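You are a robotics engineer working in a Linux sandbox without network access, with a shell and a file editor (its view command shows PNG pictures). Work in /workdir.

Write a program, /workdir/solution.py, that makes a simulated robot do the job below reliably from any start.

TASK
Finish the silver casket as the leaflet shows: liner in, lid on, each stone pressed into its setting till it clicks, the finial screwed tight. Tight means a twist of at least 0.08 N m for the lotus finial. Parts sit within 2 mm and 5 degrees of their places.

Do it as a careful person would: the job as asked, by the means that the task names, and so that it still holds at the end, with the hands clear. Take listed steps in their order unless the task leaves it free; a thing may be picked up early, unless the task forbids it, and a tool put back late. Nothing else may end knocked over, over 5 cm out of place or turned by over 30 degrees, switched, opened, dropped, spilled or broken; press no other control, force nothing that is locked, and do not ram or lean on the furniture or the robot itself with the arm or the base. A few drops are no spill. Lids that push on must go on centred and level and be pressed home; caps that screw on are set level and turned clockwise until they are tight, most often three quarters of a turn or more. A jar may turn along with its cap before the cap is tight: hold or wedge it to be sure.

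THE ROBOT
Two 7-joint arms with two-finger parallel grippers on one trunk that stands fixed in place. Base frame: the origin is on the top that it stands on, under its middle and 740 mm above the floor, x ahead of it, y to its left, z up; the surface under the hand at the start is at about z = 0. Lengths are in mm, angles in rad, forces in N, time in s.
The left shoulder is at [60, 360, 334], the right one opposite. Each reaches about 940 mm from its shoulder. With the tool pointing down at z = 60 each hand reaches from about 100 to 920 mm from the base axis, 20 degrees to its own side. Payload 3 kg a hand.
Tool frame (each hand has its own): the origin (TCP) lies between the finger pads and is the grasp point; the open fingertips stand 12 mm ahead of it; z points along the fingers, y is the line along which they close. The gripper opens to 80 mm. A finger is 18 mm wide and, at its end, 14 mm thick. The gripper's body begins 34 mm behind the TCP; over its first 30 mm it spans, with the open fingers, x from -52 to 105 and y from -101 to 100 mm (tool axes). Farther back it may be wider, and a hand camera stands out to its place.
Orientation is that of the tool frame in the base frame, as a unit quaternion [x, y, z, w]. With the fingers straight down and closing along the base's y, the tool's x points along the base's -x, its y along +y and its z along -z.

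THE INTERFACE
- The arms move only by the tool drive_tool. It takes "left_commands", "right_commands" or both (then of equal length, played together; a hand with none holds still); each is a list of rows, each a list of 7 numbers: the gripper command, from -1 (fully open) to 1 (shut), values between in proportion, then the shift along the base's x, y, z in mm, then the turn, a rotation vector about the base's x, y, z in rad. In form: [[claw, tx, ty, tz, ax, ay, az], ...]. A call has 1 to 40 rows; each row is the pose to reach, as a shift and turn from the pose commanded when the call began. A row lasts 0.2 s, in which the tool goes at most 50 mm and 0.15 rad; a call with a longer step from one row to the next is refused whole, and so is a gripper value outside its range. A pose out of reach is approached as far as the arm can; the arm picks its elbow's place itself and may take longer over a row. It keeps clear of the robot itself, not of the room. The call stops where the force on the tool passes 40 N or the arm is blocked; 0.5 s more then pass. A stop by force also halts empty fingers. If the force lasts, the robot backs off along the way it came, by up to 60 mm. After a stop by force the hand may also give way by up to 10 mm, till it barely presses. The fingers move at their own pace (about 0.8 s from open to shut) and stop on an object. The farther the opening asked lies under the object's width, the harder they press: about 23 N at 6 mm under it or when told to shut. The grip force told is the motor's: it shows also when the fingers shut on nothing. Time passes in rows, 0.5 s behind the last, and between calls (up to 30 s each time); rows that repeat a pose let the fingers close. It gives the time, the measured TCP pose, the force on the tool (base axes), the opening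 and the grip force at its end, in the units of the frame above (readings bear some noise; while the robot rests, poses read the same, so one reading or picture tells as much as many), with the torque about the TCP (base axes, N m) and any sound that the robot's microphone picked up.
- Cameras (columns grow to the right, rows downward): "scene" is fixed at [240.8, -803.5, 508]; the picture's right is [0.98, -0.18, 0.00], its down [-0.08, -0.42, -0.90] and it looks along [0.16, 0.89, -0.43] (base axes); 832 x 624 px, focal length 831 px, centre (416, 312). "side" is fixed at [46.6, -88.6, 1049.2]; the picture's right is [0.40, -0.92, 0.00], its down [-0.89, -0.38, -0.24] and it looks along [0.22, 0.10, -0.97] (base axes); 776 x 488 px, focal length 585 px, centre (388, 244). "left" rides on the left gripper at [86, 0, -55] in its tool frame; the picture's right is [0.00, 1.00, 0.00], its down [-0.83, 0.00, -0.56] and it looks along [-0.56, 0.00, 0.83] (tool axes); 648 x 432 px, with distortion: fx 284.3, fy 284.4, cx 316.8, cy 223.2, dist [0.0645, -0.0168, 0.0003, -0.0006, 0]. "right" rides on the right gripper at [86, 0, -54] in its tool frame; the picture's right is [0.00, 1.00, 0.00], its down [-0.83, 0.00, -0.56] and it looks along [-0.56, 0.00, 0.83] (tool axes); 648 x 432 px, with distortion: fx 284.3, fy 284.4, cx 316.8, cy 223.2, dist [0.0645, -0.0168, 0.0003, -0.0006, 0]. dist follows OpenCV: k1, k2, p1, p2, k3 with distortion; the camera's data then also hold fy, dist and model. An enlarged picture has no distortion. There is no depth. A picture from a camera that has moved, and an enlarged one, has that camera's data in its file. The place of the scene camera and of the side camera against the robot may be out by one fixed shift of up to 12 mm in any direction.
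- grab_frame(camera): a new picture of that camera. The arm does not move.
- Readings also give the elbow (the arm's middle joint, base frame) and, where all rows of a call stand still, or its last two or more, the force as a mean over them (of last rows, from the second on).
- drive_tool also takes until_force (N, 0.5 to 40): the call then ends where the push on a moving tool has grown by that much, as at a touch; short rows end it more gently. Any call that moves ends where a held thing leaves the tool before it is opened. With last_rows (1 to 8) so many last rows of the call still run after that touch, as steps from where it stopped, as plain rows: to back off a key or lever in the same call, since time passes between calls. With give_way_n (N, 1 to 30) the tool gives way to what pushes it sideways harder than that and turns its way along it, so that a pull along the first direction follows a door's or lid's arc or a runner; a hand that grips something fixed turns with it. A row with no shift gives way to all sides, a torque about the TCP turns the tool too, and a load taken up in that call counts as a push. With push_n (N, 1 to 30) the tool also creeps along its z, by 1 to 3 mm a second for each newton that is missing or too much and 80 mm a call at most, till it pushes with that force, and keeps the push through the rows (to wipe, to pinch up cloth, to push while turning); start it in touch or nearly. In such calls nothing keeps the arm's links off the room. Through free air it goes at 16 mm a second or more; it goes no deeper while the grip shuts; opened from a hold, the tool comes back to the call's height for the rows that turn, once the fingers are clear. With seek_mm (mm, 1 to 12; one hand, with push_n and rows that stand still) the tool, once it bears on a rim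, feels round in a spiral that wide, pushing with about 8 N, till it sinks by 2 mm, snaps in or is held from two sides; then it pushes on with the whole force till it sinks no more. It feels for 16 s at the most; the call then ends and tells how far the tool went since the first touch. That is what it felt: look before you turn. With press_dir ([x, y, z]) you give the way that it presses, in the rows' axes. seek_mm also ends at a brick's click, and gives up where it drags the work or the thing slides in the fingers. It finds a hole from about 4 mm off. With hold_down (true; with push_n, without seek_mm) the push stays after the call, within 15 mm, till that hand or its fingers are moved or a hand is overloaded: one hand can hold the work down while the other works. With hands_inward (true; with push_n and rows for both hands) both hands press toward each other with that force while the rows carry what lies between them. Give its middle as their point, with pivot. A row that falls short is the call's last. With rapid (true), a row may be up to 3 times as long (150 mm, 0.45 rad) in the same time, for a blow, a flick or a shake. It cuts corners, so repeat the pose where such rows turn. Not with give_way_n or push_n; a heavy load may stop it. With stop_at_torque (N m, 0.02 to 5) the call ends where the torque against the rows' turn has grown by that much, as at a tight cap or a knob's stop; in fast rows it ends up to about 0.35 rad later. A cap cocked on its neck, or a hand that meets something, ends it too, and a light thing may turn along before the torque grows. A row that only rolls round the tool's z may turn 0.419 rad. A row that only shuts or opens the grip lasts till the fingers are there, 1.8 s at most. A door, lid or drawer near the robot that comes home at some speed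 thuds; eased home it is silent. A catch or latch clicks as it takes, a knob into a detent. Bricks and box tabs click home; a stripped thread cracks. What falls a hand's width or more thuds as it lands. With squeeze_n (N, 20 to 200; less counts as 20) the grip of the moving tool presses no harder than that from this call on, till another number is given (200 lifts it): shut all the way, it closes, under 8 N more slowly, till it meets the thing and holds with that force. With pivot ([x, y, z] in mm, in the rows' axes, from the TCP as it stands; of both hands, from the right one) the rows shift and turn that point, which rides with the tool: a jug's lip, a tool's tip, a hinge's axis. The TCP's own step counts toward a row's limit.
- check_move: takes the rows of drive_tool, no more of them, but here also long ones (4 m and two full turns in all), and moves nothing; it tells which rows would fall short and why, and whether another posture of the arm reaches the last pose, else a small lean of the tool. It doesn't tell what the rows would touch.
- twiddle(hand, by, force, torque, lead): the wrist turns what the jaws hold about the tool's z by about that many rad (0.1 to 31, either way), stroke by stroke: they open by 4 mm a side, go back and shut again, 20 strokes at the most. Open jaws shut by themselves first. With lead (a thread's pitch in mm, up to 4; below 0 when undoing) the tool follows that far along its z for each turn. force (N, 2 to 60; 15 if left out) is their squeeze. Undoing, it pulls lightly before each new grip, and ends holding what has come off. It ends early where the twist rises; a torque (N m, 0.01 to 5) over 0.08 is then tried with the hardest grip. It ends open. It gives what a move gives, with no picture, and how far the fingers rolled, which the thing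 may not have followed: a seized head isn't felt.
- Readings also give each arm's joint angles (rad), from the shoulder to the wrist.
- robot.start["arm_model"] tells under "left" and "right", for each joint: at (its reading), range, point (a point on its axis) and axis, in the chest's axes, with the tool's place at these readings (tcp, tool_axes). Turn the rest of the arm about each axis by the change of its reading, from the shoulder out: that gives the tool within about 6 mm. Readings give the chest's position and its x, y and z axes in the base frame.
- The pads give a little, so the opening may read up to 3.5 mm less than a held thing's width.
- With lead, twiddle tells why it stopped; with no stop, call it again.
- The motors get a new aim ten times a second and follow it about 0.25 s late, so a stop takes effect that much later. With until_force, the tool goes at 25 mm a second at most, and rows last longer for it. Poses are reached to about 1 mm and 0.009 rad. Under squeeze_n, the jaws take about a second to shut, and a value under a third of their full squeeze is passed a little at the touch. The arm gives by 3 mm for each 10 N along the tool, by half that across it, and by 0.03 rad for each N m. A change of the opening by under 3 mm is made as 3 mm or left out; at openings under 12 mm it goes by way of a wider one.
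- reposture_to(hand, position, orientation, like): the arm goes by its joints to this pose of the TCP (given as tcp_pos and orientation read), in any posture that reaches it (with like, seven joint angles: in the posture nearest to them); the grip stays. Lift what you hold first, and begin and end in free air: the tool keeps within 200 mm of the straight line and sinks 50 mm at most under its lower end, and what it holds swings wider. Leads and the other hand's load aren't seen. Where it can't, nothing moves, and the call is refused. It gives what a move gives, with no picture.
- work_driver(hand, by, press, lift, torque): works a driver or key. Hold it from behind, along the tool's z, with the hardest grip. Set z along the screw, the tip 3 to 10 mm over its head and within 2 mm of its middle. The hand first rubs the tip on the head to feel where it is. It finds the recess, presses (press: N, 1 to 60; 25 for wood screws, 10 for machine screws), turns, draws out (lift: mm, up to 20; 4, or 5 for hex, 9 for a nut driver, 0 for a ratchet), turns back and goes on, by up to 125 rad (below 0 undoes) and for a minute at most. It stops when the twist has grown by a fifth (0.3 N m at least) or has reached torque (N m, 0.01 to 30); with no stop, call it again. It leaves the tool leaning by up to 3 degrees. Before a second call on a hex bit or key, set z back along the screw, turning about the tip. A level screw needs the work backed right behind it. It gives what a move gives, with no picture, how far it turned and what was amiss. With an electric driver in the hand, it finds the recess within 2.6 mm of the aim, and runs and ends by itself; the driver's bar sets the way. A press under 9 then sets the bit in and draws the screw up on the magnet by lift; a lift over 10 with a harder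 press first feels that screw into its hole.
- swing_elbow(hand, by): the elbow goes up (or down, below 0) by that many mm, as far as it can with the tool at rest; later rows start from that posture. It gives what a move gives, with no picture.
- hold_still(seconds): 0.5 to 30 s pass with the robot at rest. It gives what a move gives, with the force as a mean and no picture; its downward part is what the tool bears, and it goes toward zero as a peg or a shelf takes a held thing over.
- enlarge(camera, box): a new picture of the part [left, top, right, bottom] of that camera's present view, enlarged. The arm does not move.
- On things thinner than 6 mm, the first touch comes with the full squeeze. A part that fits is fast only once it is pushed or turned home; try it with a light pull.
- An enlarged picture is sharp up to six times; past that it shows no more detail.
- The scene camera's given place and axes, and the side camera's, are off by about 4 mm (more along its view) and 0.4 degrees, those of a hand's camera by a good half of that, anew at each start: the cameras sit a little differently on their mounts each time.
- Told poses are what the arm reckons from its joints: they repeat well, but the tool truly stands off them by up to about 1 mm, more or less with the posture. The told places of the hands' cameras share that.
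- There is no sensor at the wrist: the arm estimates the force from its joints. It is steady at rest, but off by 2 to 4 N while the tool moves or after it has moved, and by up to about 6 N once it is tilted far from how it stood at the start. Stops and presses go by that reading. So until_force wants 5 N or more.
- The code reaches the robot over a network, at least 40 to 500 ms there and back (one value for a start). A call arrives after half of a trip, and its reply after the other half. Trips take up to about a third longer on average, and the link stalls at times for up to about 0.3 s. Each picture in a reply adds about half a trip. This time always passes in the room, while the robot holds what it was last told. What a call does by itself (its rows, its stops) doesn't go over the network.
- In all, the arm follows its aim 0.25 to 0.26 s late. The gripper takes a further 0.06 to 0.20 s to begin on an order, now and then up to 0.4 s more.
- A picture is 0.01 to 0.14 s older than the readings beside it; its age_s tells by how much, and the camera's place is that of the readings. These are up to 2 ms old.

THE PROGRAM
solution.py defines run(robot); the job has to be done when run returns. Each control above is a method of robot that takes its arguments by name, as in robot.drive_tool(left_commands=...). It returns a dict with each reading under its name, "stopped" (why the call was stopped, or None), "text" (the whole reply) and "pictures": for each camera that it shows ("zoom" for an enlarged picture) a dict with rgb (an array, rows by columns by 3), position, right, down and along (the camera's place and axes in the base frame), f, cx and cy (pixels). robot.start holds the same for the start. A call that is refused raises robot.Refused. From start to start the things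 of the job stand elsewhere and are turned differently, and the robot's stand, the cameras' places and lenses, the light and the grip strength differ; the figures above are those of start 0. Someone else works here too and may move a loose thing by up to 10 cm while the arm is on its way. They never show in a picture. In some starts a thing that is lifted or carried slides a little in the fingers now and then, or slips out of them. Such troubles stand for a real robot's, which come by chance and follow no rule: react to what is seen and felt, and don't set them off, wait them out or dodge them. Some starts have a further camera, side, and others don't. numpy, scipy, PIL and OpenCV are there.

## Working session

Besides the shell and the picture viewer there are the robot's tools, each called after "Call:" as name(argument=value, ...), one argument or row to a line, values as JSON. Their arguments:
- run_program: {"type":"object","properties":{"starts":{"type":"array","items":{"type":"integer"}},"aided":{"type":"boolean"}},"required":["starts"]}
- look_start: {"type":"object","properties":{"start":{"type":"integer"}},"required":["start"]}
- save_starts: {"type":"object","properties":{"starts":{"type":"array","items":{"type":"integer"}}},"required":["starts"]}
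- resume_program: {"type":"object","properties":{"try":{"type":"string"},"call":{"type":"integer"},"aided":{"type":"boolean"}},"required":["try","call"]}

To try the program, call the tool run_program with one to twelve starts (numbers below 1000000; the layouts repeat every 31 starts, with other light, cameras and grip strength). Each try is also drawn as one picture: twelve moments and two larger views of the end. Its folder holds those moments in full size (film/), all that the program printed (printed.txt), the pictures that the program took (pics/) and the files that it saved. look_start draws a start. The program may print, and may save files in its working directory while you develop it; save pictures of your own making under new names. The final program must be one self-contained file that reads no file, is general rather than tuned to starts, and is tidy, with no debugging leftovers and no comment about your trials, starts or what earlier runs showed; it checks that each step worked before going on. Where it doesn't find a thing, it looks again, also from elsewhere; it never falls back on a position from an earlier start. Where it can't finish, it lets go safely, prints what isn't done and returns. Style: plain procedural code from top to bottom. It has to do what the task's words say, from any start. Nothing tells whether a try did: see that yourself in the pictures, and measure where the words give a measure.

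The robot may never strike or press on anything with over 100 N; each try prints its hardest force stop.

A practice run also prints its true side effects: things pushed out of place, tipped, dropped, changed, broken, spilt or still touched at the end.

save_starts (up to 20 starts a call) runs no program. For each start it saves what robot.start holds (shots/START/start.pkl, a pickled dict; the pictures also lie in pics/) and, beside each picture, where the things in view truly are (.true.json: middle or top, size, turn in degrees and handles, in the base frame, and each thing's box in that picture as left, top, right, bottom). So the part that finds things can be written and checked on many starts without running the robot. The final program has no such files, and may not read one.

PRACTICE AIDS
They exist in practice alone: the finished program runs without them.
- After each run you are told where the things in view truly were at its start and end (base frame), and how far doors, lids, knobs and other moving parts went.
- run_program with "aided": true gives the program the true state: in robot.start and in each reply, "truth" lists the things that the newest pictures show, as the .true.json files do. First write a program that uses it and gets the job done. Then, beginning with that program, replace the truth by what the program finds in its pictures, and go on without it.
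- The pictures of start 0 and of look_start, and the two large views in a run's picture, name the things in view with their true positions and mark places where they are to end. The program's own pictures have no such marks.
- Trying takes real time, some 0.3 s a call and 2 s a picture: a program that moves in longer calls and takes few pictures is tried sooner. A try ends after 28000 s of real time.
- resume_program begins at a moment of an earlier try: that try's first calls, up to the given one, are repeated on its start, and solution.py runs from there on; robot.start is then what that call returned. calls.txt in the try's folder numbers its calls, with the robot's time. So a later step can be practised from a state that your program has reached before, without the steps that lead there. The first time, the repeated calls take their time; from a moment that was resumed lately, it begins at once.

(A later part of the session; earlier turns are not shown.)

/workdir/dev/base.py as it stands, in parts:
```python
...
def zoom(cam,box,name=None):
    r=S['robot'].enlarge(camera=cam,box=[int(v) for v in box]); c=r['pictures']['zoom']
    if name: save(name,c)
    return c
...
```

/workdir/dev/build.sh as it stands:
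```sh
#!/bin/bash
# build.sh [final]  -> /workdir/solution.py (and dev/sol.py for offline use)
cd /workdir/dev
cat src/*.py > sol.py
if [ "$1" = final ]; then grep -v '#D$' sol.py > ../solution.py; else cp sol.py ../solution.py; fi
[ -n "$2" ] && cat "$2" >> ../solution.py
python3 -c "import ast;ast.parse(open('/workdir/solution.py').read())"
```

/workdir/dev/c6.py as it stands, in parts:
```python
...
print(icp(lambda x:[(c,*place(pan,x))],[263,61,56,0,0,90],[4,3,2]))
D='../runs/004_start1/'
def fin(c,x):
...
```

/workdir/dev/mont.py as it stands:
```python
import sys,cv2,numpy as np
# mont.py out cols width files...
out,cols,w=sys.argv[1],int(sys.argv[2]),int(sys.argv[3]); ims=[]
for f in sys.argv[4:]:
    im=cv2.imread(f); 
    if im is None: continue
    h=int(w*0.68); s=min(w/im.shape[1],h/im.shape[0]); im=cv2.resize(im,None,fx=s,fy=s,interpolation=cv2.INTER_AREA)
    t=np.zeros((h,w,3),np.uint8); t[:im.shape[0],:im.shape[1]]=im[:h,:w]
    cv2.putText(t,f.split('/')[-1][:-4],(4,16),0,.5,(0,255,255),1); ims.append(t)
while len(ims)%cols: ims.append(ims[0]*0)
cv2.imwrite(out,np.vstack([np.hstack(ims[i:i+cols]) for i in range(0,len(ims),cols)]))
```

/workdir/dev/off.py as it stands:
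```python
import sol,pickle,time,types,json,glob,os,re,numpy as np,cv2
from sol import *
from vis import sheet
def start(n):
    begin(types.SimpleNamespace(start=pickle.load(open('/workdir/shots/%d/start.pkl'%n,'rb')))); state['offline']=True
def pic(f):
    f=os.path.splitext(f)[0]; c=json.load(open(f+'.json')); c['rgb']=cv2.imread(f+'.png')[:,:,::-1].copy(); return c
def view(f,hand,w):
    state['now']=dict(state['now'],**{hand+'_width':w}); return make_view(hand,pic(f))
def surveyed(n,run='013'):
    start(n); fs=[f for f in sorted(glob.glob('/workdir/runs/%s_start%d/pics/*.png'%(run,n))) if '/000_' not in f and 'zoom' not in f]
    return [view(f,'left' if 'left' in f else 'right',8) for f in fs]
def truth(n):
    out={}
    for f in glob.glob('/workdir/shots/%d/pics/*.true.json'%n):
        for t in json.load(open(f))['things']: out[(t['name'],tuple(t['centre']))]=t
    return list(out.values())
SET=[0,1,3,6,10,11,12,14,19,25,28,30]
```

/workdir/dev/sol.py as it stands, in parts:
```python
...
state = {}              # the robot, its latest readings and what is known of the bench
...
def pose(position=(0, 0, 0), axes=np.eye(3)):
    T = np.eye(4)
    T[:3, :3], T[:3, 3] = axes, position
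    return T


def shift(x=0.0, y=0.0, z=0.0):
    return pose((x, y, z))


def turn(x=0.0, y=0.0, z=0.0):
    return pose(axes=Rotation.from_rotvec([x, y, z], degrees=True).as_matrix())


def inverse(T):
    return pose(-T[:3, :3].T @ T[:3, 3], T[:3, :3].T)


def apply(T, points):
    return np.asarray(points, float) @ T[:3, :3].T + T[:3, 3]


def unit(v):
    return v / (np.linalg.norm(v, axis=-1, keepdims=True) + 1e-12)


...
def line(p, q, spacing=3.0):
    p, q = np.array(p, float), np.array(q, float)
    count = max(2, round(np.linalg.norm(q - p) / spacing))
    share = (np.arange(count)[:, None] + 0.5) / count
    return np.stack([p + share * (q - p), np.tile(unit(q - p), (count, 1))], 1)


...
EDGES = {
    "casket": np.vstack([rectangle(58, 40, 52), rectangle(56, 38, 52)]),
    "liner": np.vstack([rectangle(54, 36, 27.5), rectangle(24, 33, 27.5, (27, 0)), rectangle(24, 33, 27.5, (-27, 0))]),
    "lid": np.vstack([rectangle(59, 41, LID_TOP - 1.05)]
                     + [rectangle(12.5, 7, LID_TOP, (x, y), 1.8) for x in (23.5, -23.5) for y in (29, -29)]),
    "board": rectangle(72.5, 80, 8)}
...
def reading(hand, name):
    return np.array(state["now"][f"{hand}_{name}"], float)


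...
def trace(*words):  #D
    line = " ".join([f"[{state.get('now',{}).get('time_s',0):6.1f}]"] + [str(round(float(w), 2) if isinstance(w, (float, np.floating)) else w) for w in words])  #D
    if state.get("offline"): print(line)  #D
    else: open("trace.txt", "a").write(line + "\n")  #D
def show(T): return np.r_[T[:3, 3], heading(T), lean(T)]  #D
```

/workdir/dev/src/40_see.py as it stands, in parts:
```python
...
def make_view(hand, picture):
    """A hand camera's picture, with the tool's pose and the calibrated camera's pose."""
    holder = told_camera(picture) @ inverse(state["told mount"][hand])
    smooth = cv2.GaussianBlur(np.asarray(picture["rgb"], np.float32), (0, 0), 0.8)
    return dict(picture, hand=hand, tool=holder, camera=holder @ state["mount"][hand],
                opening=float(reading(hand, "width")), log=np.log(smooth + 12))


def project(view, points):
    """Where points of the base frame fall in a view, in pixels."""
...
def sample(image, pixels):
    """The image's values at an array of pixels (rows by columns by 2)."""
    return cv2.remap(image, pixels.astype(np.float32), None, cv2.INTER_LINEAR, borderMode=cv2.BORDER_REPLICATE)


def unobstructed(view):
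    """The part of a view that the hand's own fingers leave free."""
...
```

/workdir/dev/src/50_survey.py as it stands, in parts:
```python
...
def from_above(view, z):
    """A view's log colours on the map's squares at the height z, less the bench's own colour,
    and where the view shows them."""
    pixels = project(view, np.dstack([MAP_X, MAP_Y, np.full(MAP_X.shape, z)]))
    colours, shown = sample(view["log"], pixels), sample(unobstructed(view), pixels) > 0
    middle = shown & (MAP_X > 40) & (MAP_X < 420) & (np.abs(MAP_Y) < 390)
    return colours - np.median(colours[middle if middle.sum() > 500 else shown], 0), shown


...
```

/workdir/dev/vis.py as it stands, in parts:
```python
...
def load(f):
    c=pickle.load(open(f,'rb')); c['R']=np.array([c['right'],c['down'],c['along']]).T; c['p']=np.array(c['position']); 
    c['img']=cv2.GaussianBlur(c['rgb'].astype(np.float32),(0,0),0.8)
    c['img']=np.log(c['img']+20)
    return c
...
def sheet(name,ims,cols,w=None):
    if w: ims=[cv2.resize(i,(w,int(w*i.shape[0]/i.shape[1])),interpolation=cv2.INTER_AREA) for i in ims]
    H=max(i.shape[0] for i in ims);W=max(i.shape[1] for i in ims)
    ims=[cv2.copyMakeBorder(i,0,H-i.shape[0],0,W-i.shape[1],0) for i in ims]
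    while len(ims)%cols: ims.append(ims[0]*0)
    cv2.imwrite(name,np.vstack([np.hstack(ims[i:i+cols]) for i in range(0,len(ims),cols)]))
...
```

View /workdir/v/m.png

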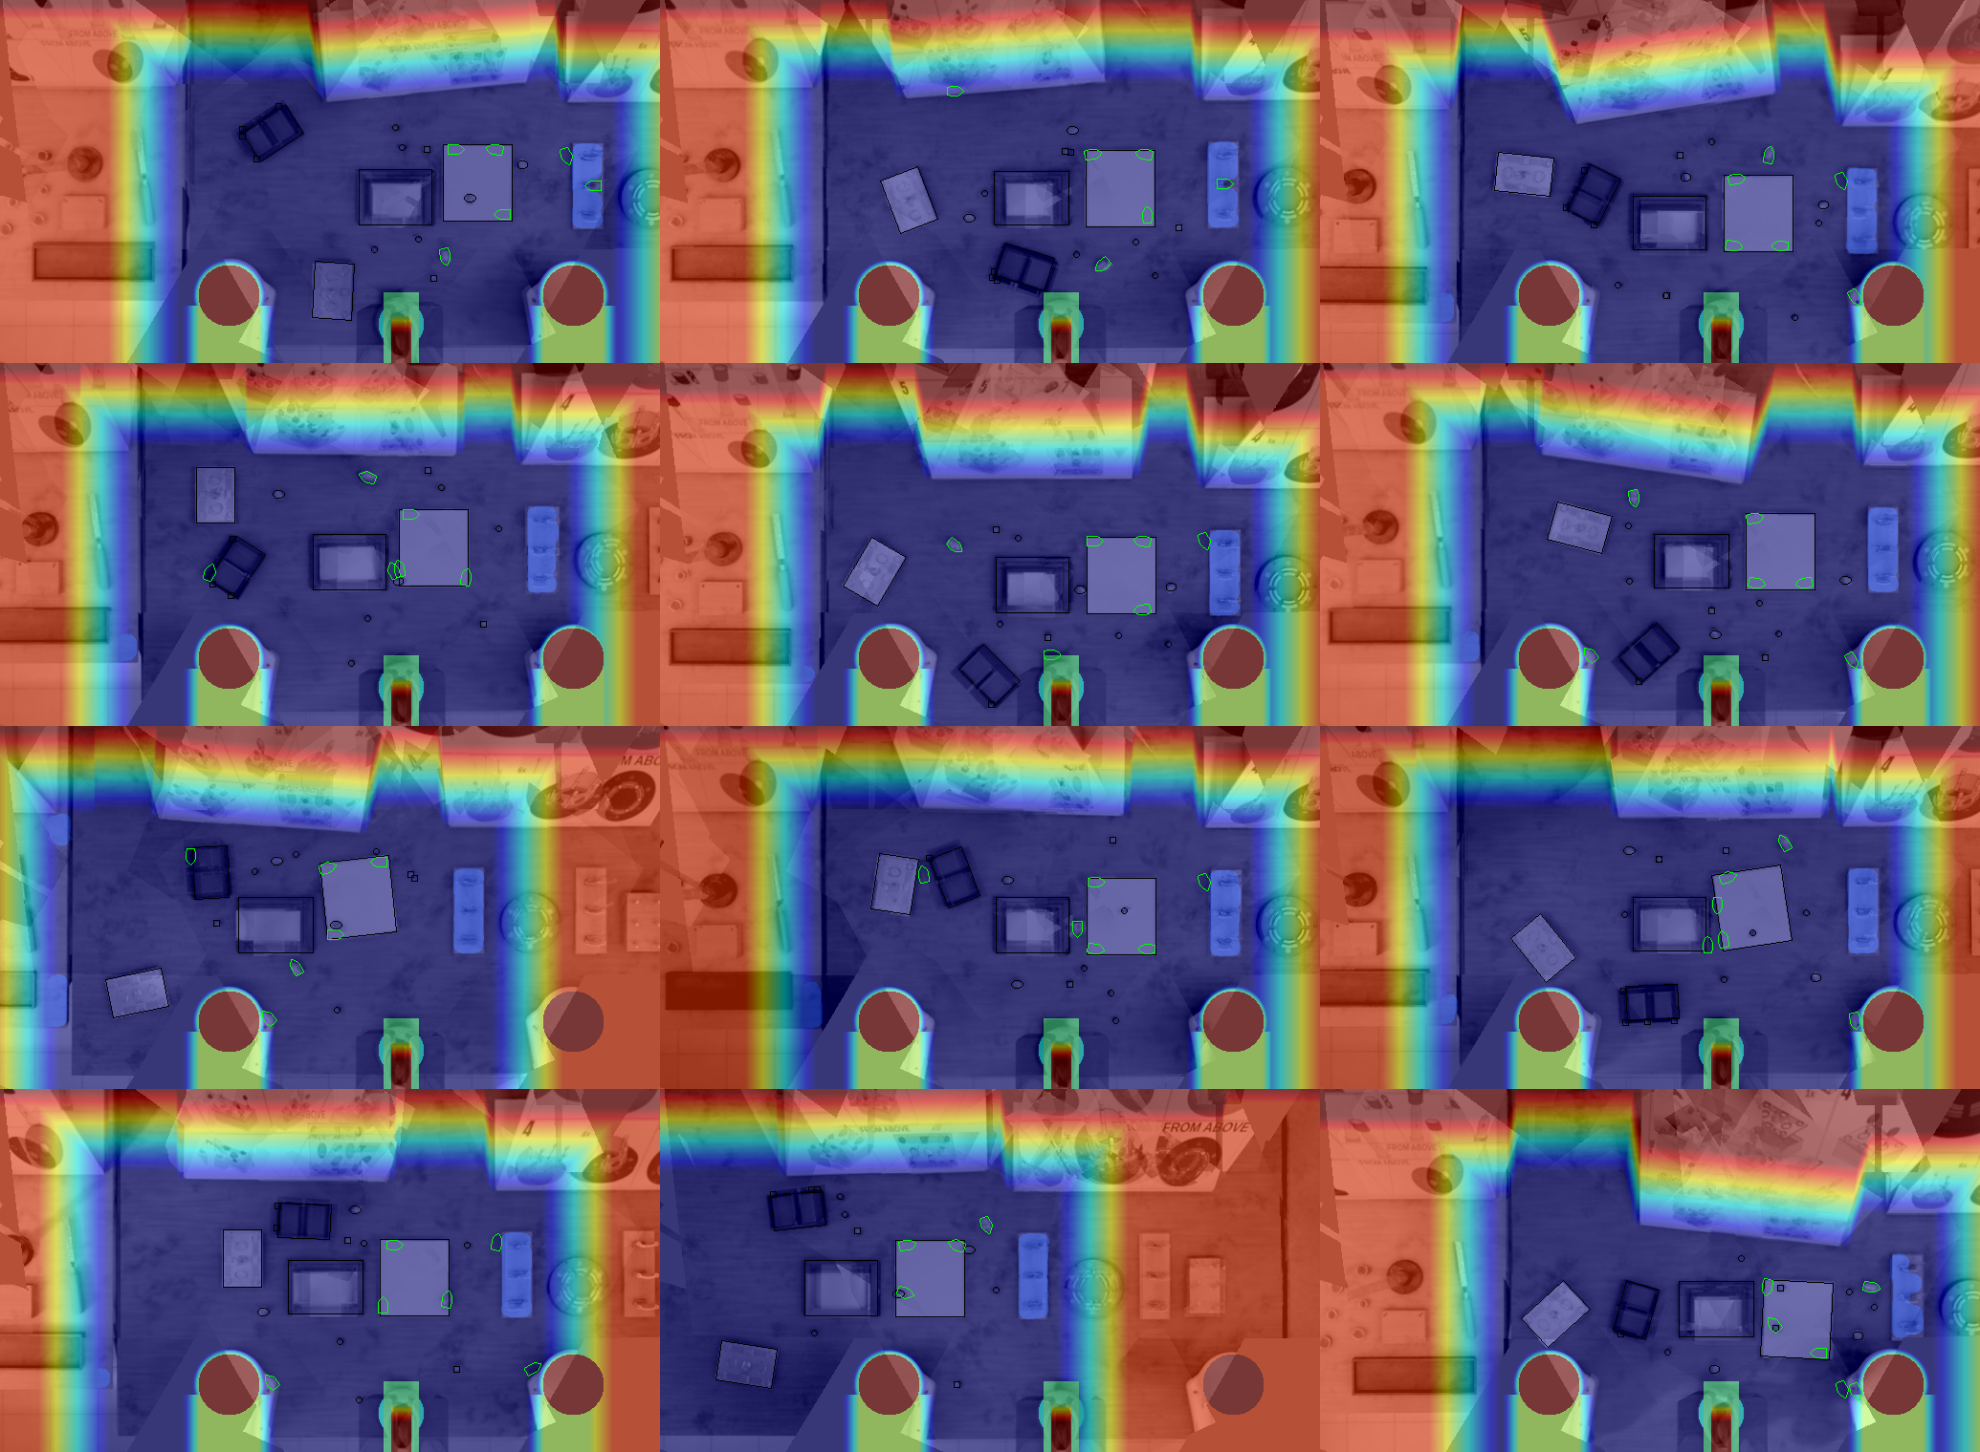

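```bash
cd /workdir/dev; ls ../runs/013_start1/pics ../runs/004_start1/*.pkl | tr '\n' ' ' | sed 's#../runs/004_start1/##g'; grep width ../runs/013_start1/trace.txt; python3 mont.py ../v/m.png 2 900 $(ls ../runs/013_start1/pics/*zoom*.png | head -2) $(ls ../runs/013_start14/pics/*zoom*.png | tail -2)
```

```text
cask_0.pkl cask_0w.pkl cask_1.pkl cask_10.pkl cask_10w.pkl cask_1w.pkl cask_2.pkl cask_2w.pkl cask_3.pkl cask_3w.pkl cask_4.pkl cask_4w.pkl cask_5.pkl cask_5w.pkl cask_6.pkl cask_6w.pkl cask_7.pkl cask_7w.pkl cask_8.pkl cask_8w.pkl cask_9.pkl cask_9w.pkl fin_0.pkl fin_0w.pkl fin_1.pkl fin_1w.pkl fin_2.pkl fin_2w.pkl fin_3.pkl fin_3w.pkl fin_4.pkl fin_4w.pkl fin_5.pkl fin_5w.pkl fing0.pkl fing0w.pkl fing12.pkl fing12w.pkl fing40.pkl fing40w.pkl fing80.pkl fing80w.pkl hand_scene0.pkl hand_scene80.pkl lid_0.pkl lid_0w.pkl lid_1.pkl lid_1w.pkl lid_2.pkl lid_2w.pkl lid_3.pkl lid_3w.pkl lid_4.pkl lid_4w.pkl lid_6.pkl lid_6w.pkl liner_0.pkl liner_0w.pkl liner_1.pkl liner_1w.pkl liner_2.pkl liner_2w.pkl liner_3.pkl liner_3w.pkl liner_4.pkl liner_4w.pkl  ../runs/013_start1/pics: 000_left.json 000_left.png 000_right.json 000_right.png 000_scene.json 000_scene.png 000_side.json 000_side.png 010_zoom.json 010_zoom.png 014_zoom.json 014_zoom.png 015_right.json 015_right.png 017_right.json 017_right.png 020_right.json 020_right.png 027_zoom.json 027_zoom.png 030_zoom.json 030_zoom.png 031_left.json 031_left.png 034_left.json 034_left.png 036_left.json 036_left.png 038_left.json 038_left.png [  10.8] width right 79.9
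[  13.8] width right 8.6
[  30.2] width left 79.9
[  32.8] width left 7.8
```

View /workdir/v/m.png

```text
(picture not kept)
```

```bash
cd /workdir/dev; cat > src/45_fit.py <<'E'
# ---------------------------------------------------------------- fitting shapes to pictures

def varied(T, change):
    """The pose T, shifted by the first three numbers and turned about its origin by the last three."""
    return pose(T[:3, 3] + change[:3], turn(*change[3:6])[:3, :3] @ T[:3, :3])


def placed(T, edges):
    return np.stack([apply(T, edges[:, 0]), edges[:, 1] @ T[:3, :3].T], 1)


def magnification(view, point):
    """Pixels to the mm at that point."""
    return view["f"] / max(apply(inverse(view["camera"]), point)[2], 20)


def edge_pixels(view, edges):
    """Where edge points fall in a view, and the edges' normals there."""
    pixels = project(view, edges[:, 0])
    along = unit(project(view, edges[:, 0] + 0.1 * edges[:, 1]) - pixels)
    return pixels, along[:, ::-1] * [1, -1]


def nearest_edges(view, edges, reach):
    """For each edge point: the clearest edge that the picture has within reach, its normal, and
    a weight that is zero where the point is hidden or has no edge near it."""
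    pixels, normals = edge_pixels(view, edges)
    reach = max(1.5, reach * magnification(view, edges[:, 0].mean(0)))
    steps = np.arange(-reach - 1, reach + 1.1, 0.5)
    across = pixels[:, None] + steps[:, None] * normals[:, None]
    profile = sum(sample(view["log"], across + k * normals[:, None, ::-1] * [1, -1]) for k in (-2, 0, 2)) / 3
    slope, steps = np.linalg.norm(profile[:, 2:] - profile[:, :-2], axis=2), steps[1:-1]
    best = (slope * np.exp(-0.5 * (steps / reach) ** 2))[:, 1:-1].argmax(1) + 1
    before, peak, after = (slope[np.arange(len(best)), best + k] for k in (-1, 0, 1))
    offset = steps[best] + 0.25 * np.clip((before - after) / np.minimum(before - 2 * peak + after, -1e-6), -2, 2)
    shown = sample(view["free"], pixels[:, None])[:, 0] > 0
    weight = shown * (peak >= np.maximum(before, after)) * np.minimum(peak / 0.06, 1)
    return pixels + offset[:, None] * normals, normals, weight, shown


def fit_edges(model, spread, reaches):
    """Fits the numbers of a model, which gives pairs of a view and edges, to the pictures.
    Gives the numbers and the share of the visible edge points that then lie on an edge."""
    x = np.zeros(len(spread))
    for reach in reaches:
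        matches = [nearest_edges(view, edges, reach) for view, edges in model(x)]

        def gaps(numbers):
            return np.concatenate([
                ((project(view, edges[:, 0]) - match[0]) * match[1]).sum(1) / magnification(view, edges[:, 0].mean(0))
                for (view, edges), match in zip(model(numbers), matches)])

        weights, shown = (np.concatenate([match[k] for match in matches]) for k in (2, 3))
        scale = max(0.08, reach / 5)
        x = least_squares(lambda numbers: np.r_[np.arcsinh(gaps(numbers) / scale) * weights, 2 * numbers / spread],
                          x, max_nfev=8, x_scale=np.array(spread, float)).x
    return x, ((np.abs(gaps(x)) < 0.3) * (weights > 0.25)).sum() / max(shown.sum(), 0.3 * len(shown))


def search_edges(views, shape, start, spread):
    """Searches widely round the start pose for the pose at which a shape's edges fit best."""
    random, spread = np.random.default_rng(0), np.array(spread, float)
    for _ in range(9):
        changes = random.normal(size=(400, 6)) * spread
        axes = Rotation.from_rotvec(changes[:, 3:], degrees=True).as_matrix() @ start[:3, :3]
        scores = 0
        for view in views:
            edges = shape(view, start)
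            blur = np.clip(0.3 * spread[:2].max() * magnification(view, start[:3, 3]), 0.8, 6)
            image = cv2.GaussianBlur(view["log"], (0, 0), blur) * np.float32(blur / 8)
            pixels = project(view, edges[:, 0] @ axes.transpose(0, 2, 1) + (start[:3, 3] + changes[:, :3])[:, None])
            normals = edge_pixels(view, placed(start, edges))[1]
            slope = (sample(cv2.Sobel(image, -1, 1, 0), pixels) * normals[:, :1]
                     + sample(cv2.Sobel(image, -1, 0, 1), pixels) * normals[:, 1:])
            scores = scores + (np.tanh(np.linalg.norm(slope, axis=2) / 0.08) * sample(view["free"], pixels)).mean(1)
        best = changes[np.argsort(-scores)[:20]]
        start, spread = varied(start, best.mean(0)), np.maximum(1.2 * best.std(0), 0.5 * spread)
    return start


E
python3 - <<'E'
s=open('src/40_see.py').read()
s=s.replace('''    return dict(picture, hand=hand, tool=holder, camera=holder @ state["mount"][hand],
                opening=float(reading(hand, "width")), log=np.log(smooth + 12))
''','''    view = dict(picture, hand=hand, tool=holder, camera=holder @ state["mount"][hand],
                opening=float(reading(hand, "width")), log=np.log(smooth + 12))
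    return dict(view, free=unobstructed(view))
''')
open('src/40_see.py','w').write(s)
s=open('src/50_survey.py').read()
s=s.replace('sample(unobstructed(view), pixels)','sample(view["free"], pixels)')
open('src/50_survey.py','w').write(s)
E
./build.sh
cat >> off.py <<'E'
K4=np.load('/workdir/dev/k004.npy'); K4T=pose(K4[:3],turn(*K4[3:6])[:3,:3])
def pk(f,hand='right',w=None):
    c=pickle.load(open(f,'rb')); state['now']=dict(state['now'],**{hand+'_width':c['reading'][hand+'_width'] if w is None else w}); return make_view(hand,c)
def draw(v,P,col=(0,255,0),im=None):
    im=v['rgb'][:,:,::-1].copy() if im is None else im
    for u in project(v,P): cv2.circle(im,(int(round(u[0]*8)),int(round(u[1]*8))),8,col,-1,cv2.LINE_AA,3)
    return im
E
cat > t1.py <<'E'
from off import *
start(1); state['mount']['right']=state['told mount']['right']@K4T; print(K4, state['told mount']['right'])
vs=[pk('../runs/004_start1/fing%d.pkl'%w) for w in (80,40,12)]
print([v['opening'] for v in vs])
L=[((8.4,1.5,11.4),(8.4,12.5,11.4),(.6,0,.8)),      # tip
   ((-9,1,-6),(-9,7,-6),(0,0,1)),
   ((9,10,-5),(9,10,9),(0,1,0)),
   ((9,14.7,-5),(9,14.7,9),(0,1,0)),
   ((-7,8.7,-6),(7,8.7,-6),(0,1,0)),
   ((9,10.5,-6),(9,14,-6),(0,0,1))]
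def E(x,w):
    out=[]
    for k,(p,q,n) in enumerate(L):
        for s in (1,-1): out.append(line((np.add(p,np.multiply(n,x[2*k]))+[0,w/2,0])*[1,s,1],(np.add(q,np.multiply(n,x[2*k+1]))+[0,w/2,0])*[1,s,1],.7))
    return np.vstack(out)
for v in vs: v['free'][5:-5,5:-5]=1
x,q=fit_edges(lambda x:[(v,placed(v['tool'],E(x,v['opening']+x[12+i]))) for i,v in enumerate(vs)],[2]*12+[.1]*3,[1.2,.8,.5,.3]); print(x,q)
sheet('../v/m.png',[draw(v,placed(v['tool'],E(x,v['opening']+x[12+i]))[:,0]) for i,v in enumerate(vs)],3)
E
python3 t1.py
```

```text
[-1.49 -1.69  1.27  0.26  0.06 -0.07] [[  0.    -0.83  -0.56  85.6 ]
 [  1.     0.    -0.     0.8 ]
 [  0.    -0.56   0.83 -54.  ]
 [  0.     0.     0.     1.  ]]
[79.9, 40.0, 11.9]
[-0.3  -0.19  0.13  0.02  0.05  0.01  0.23  0.13 -0.73 -0.73  1.11  1.23 -0.05 -0.1   0.14] 0.6027777777777777
```

View /workdir/v/m.png

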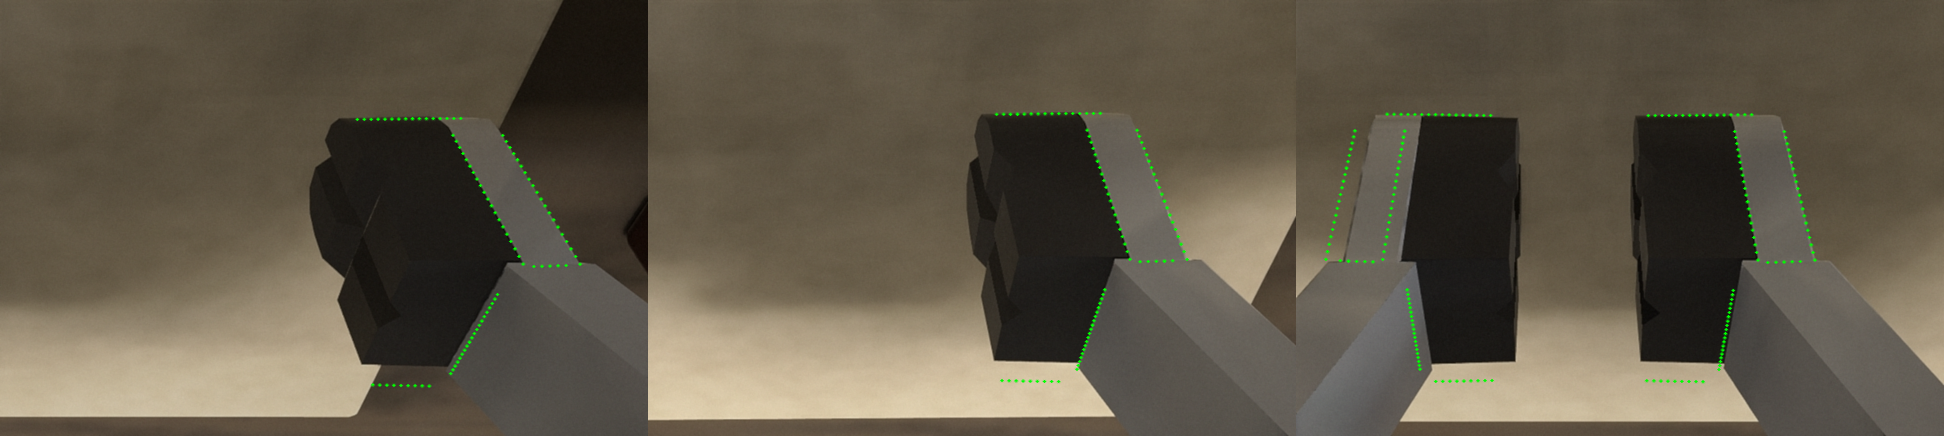

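```bash
cd /workdir/dev; cat > t1.py <<'E'
from off import *
start(1); M=state['told mount']['right']; state['mount']['right']=M@K4T
D='../runs/004_start1/'
vs=[pk(D+'cask_%d.pkl'%i) for i in range(11)]
def cam(v,k): return dict(v,camera=v['camera']@varied(np.eye(4),k))
T0=shift(263,60,0)@turn(z=90)
for v in vs:
    x,q=fit_edges(lambda x:[(v,placed(varied(T0,x),EDGES['casket']))],[3,3,3,.1,.1,1],[.9,.6,.4])
    print(show(v['tool']),np.round(pickle.load(open(D+'cask_%d.pkl'%[id(u) for u in vs].index(id(v)),'rb'))['reading']['right_joint angles'],1),x,'%.2f'%q)
for sel in (range(11),range(5)):
    x,q=fit_edges(lambda x:[(cam(vs[i],x[6:]),placed(varied(T0,x),EDGES['casket'])) for i in sel],[3,3,3,.3,.3,1,3,3,3,.3,.3,.3],[.9,.6,.4]); print(x,q)
E
python3 t1.py
```

```text
[ 262.45   60.38  135.23 -179.94  179.45] [ 0.8  0.1  0.3  2.5 -0.1  0.5  1.2] [-0.34  0.76 -0.3  -0.02  0.11  0.26] 0.77
[ 264.68   59.8   134.87 -134.94  179.49] [ 0.7  0.1  0.4  2.5 -0.1  0.5  0.4] [-0.62  0.18 -0.04  0.22  0.25  0.31] 0.66
[263.94  60.99 135.77 -90.26 179.27] [ 0.7  0.1  0.4  2.5 -0.1  0.5 -0.4] [-0.15  0.65 -0.37 -0.21  0.    0.19] 0.75
[263.35  60.93 134.96 -44.96 179.41] [ 0.6  0.1  0.5  2.5 -0.1  0.5 -1.1] [ 0.08  0.36 -0.08  0.09 -0.15  0.15] 0.72
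[263.63  61.8  134.74 -10.37 179.58] [ 0.5  0.2  0.6  2.5 -0.2  0.5 -1.7] [-0.19  0.65 -0.34 -0.05  0.03  0.25] 0.84
[263.6  103.01 136.13 -90.34 155.03] [ 0.9  0.4  0.3  2.1 -0.3  1.2 -0.2] [-0.33  0.88 -0.19 -0.03  0.03  0.2 ] 0.76
[ 232.93   30.19  135.98 -134.62  154.92] [ 0.9  0.1  0.1  2.7 -1.6  0.1  1.8] [ 0.17  0.78 -0.51 -0.16 -0.06  0.23] 0.60
[305.69  59.84 135.62 179.89 154.82] [0.7 0.3 0.2 2.2 0.4 0.9 0.7] [-0.32  0.83 -0.34  0.03  0.01  0.25] 0.72
[263.74  60.31 135.98 135.27 179.42] [ 1.   0.1  0.2  2.5 -0.   0.5  1.9] [-0.2   0.62 -0.21  0.01  0.04  0.26] 0.74
[262.23  60.3  134.91  99.96 179.75] [ 2.4  0.4 -1.2  2.5  0.6  0.6  2.1] [-0.3   0.62 -0.2   0.07 -0.04  0.3 ] 0.85
[219.89  59.75 135.62 179.57 154.99] [ 2.7  0.5 -1.3  2.6  0.1  0.3  1.4] [-0.03  0.77 -0.48 -0.07  0.04  0.27] 0.69
[-0.23  0.67 -0.2  -0.15  0.03  0.11  0.31  0.01 -0.11 -0.03 -0.12  0.09] 0.6652452025586354
[-0.23  0.69  3.8  -0.13  0.06  0.17  0.1   2.11 -3.43 -0.08 -0.05  0.07] 0.775
```

```bash
cd /workdir/dev
cat > t1.py <<'E'
from off import *
P=[[(8.3,1.5,11.2),(8.3,12,11.2),(.6,0,.8)],
   [(-9,1,-4.1),(-9,7,-4.1),(0,0,1)],
   [(9,9.35,-4),(9,9.35,9),(0,1,0)],
   [(9,14.2,-4),(9,14.1,9),(0,1,0)],
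   [(-7,7.6,-4.5),(7,7.6,-4.5),(0,1,0)],
   [(9,10,-4.85),(9,13.5,-4.85),(0,0,1)],
   [(9,15,-6),(10,22,-16),(0,1,0)]][:6]
def E(w,x=np.zeros(12)):
    return np.vstack([line((np.add(p,np.multiply(n,x[2*k]))+[0,w/2,0])*[1,s,1],(np.add(q,np.multiply(n,x[2*k+1]))+[0,w/2,0])*[1,s,1],.9) for k,(p,q,n) in enumerate(P) for s in (1,-1)])
def cam(v,k): return dict(v,camera=v['camera']@varied(np.eye(4),k))
C=[]
for n in SET:
    start(n); fs=sorted(glob.glob('../runs/013_start%d/pics/*zoom.png'%n)); ws=[float(l.split()[-1]) for l in open('../runs/013_start%d/trace.txt'%n) if 'width' in l]
    for j,h in enumerate(('right','left')):
        vs=[view(fs[2*j+i],h,ws[2*j+i]) for i in (0,1)]
        for v in vs: v['free'][5:-5,5:-5]=1
        T=[search_edges([v],lambda v,T:E(v['opening']),v['tool'],[2.5,2.5,2.5,.01,.01,.01]) for v in vs[:1]]
        d=apply(inverse(vs[0]['camera']),vs[0]['tool'][:3,3])-apply(inverse(vs[0]['camera']),T[0][:3,3])
        vs=[cam(v,np.r_[d,0,0,0]) for v in vs]
        x,q=fit_edges(lambda x:[(cam(v,x),placed(v['tool'],E(v['opening']+x[6+i]))) for i,v in enumerate(vs)],[3,3,3,.25,.25,.25,.1,.3],[1.2,.7,.4])
        vs=[dict(cam(v,x),opening=v['opening']+x[6+i]) for i,v in enumerate(vs)]
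        m,q2=fit_edges(lambda m:[(v,placed(v['tool'],E(v['opening'],m))) for v in vs],[1]*12,[.6,.4])
        C.append(np.r_[x[:3]+d,x[3:],m]); print(n,h[0],x[:3]+d,x[3:],'%.2f %.2f'%(q,q2),(inverse(vs[0]['tool'])@vs[0]['camera'])[:3,3])
C=np.array(C); print(np.median(C,0)); print(C.std(0))
sheet('../v/m.png',[draw(v,placed(v['tool'],E(v['opening'],m))[:,0]) for v in vs],2)
E
python3 t1.py
```

```text
0 r [-1.05 -1.04  0.34] [-0.19  0.15 -0.27  0.02  0.29] 0.65 0.84 [ 86.29  -0.16 -53.17]
0 l [-1.6  -2.26 -2.57] [-0.09 -0.18 -0.2  -0.    0.28] 0.57 0.85 [ 88.83  -2.29 -55.97]
1 r [-2.39 -2.54  1.89] [-0.19  0.18 -0.09  0.04  0.17] 0.64 0.82 [ 86.63  -1.58 -51.  ]
1 l [ 0.9  -0.78  3.19] [-0.1   0.01  0.1   0.02  0.08] 0.64 0.83 [ 84.36   0.19 -51.96]
3 r [0.05 2.4  0.97] [-0.1   0.23 -0.09  0.03  0.06] 0.67 0.78 [ 83.59   0.98 -54.61]
3 l [ 0.58 -3.02  1.77] [ 0.    0.27 -0.23 -0.03  0.14] 0.67 0.92 [ 86.4    0.51 -51.54]
6 r [-0.11  0.7   3.48] [-0.12 -0.05 -0.08  0.01  0.56] 0.66 0.74 [ 82.06  -0.59 -51.71]
6 l [ 0.96  0.5  -0.37] [-0.08  0.01  0.29 -0.03  0.45] 0.62 0.91 [ 86.39   0.97 -55.28]
10 r [0.49 0.24 1.62] [-0.02  0.19 -0.13 -0.01  0.22] 0.65 0.91 [ 85.4    0.49 -53.  ]
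10 l [-0.28 -3.63 -2.83] [-0.    0.24 -0.01 -0.03  0.09] 0.63 0.89 [ 89.62  -0.04 -55.03]
11 r [-1.59  0.26 -0.96] [ 0.04 -0.13 -0.21 -0.02  0.28] 0.70 0.91 [ 86.93  -1.6  -55.12]
11 l [-1.53 -1.33  1.51] [-0.1   0.09 -0.1  -0.    0.29] 0.58 0.83 [ 85.34  -1.05 -52.99]
12 r [ 0.95 -2.31  0.4 ] [-0.12  0.18 -0.15  0.02 -0.03] 0.63 0.79 [ 86.79   0.17 -52.47]
12 l [-0.81  0.62  4.32] [-0.06  0.04 -0.13 -0.02  0.12] 0.62 0.93 [ 83.16  -0.57 -51.69]
14 r [-2.4  -0.77 -1.76] [ 0.01  0.09  0.16 -0.    0.06] 0.49 0.55 [ 87.53  -2.8  -55.22]
14 l [-4.71 -6.67  0.53] [ 0.08  0.07  0.14 -0.02 -0.02] 0.44 0.53 [ 90.81  -4.02 -50.42]
19 r [ 2.24 -0.59 -4.13] [ 0.09 -0.15 -0.01 -0.05 -0.02] 0.46 0.52 [ 88.52   1.13 -57.1 ]
19 l [-0.7  -2.01  2.94] [-0.18  0.29 -0.02  0.03  0.13] 0.64 0.80 [ 86.1   -0.02 -51.15]
25 r [-0.95 -0.83 -0.77] [-0.16  0.16  0.37  0.02  0.27] 0.63 0.80 [ 87.02  -1.76 -54.2 ]
25 l [-0.52 -2.05  3.7 ] [-0.02 -0.06  0.02 -0.02  0.04] 0.58 0.89 [ 86.11   0.19 -50.58]
28 r [-2.8   0.08 -0.02] [-0.01 -0.14  0.26 -0.02  0.35] 0.63 0.89 [ 86.55  -3.07 -54.26]
28 l [ 1.11 -0.44  1.58] [-0.17  0.3  -0.1   0.04  0.27] 0.68 0.82 [ 84.86   1.71 -53.23]
30 r [-0.15 -3.74 -3.45] [-0.03  0.2  -0.08 -0.01  0.35] 0.76 0.82 [ 90.44  -0.75 -54.85]
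30 l [-1.72 -1.28  3.94] [-0.15  0.42  0.1   0.02  0.  ] 0.63 0.83 [ 85.23  -0.83 -50.73]
[-0.61 -0.94  0.75 -0.09  0.12 -0.08 -0.    0.15 -0.07  0.17  0.13 -0.01 -0.11 -0.12 -0.01  0.01  0.29  0.3   0.19  0.14]
[1.5  1.84 2.35 0.08 0.16 0.17 0.02 0.15 0.07 0.06 0.12 0.18 0.1  0.11 0.06 0.12 0.13 0.12 0.23 0.17]
```

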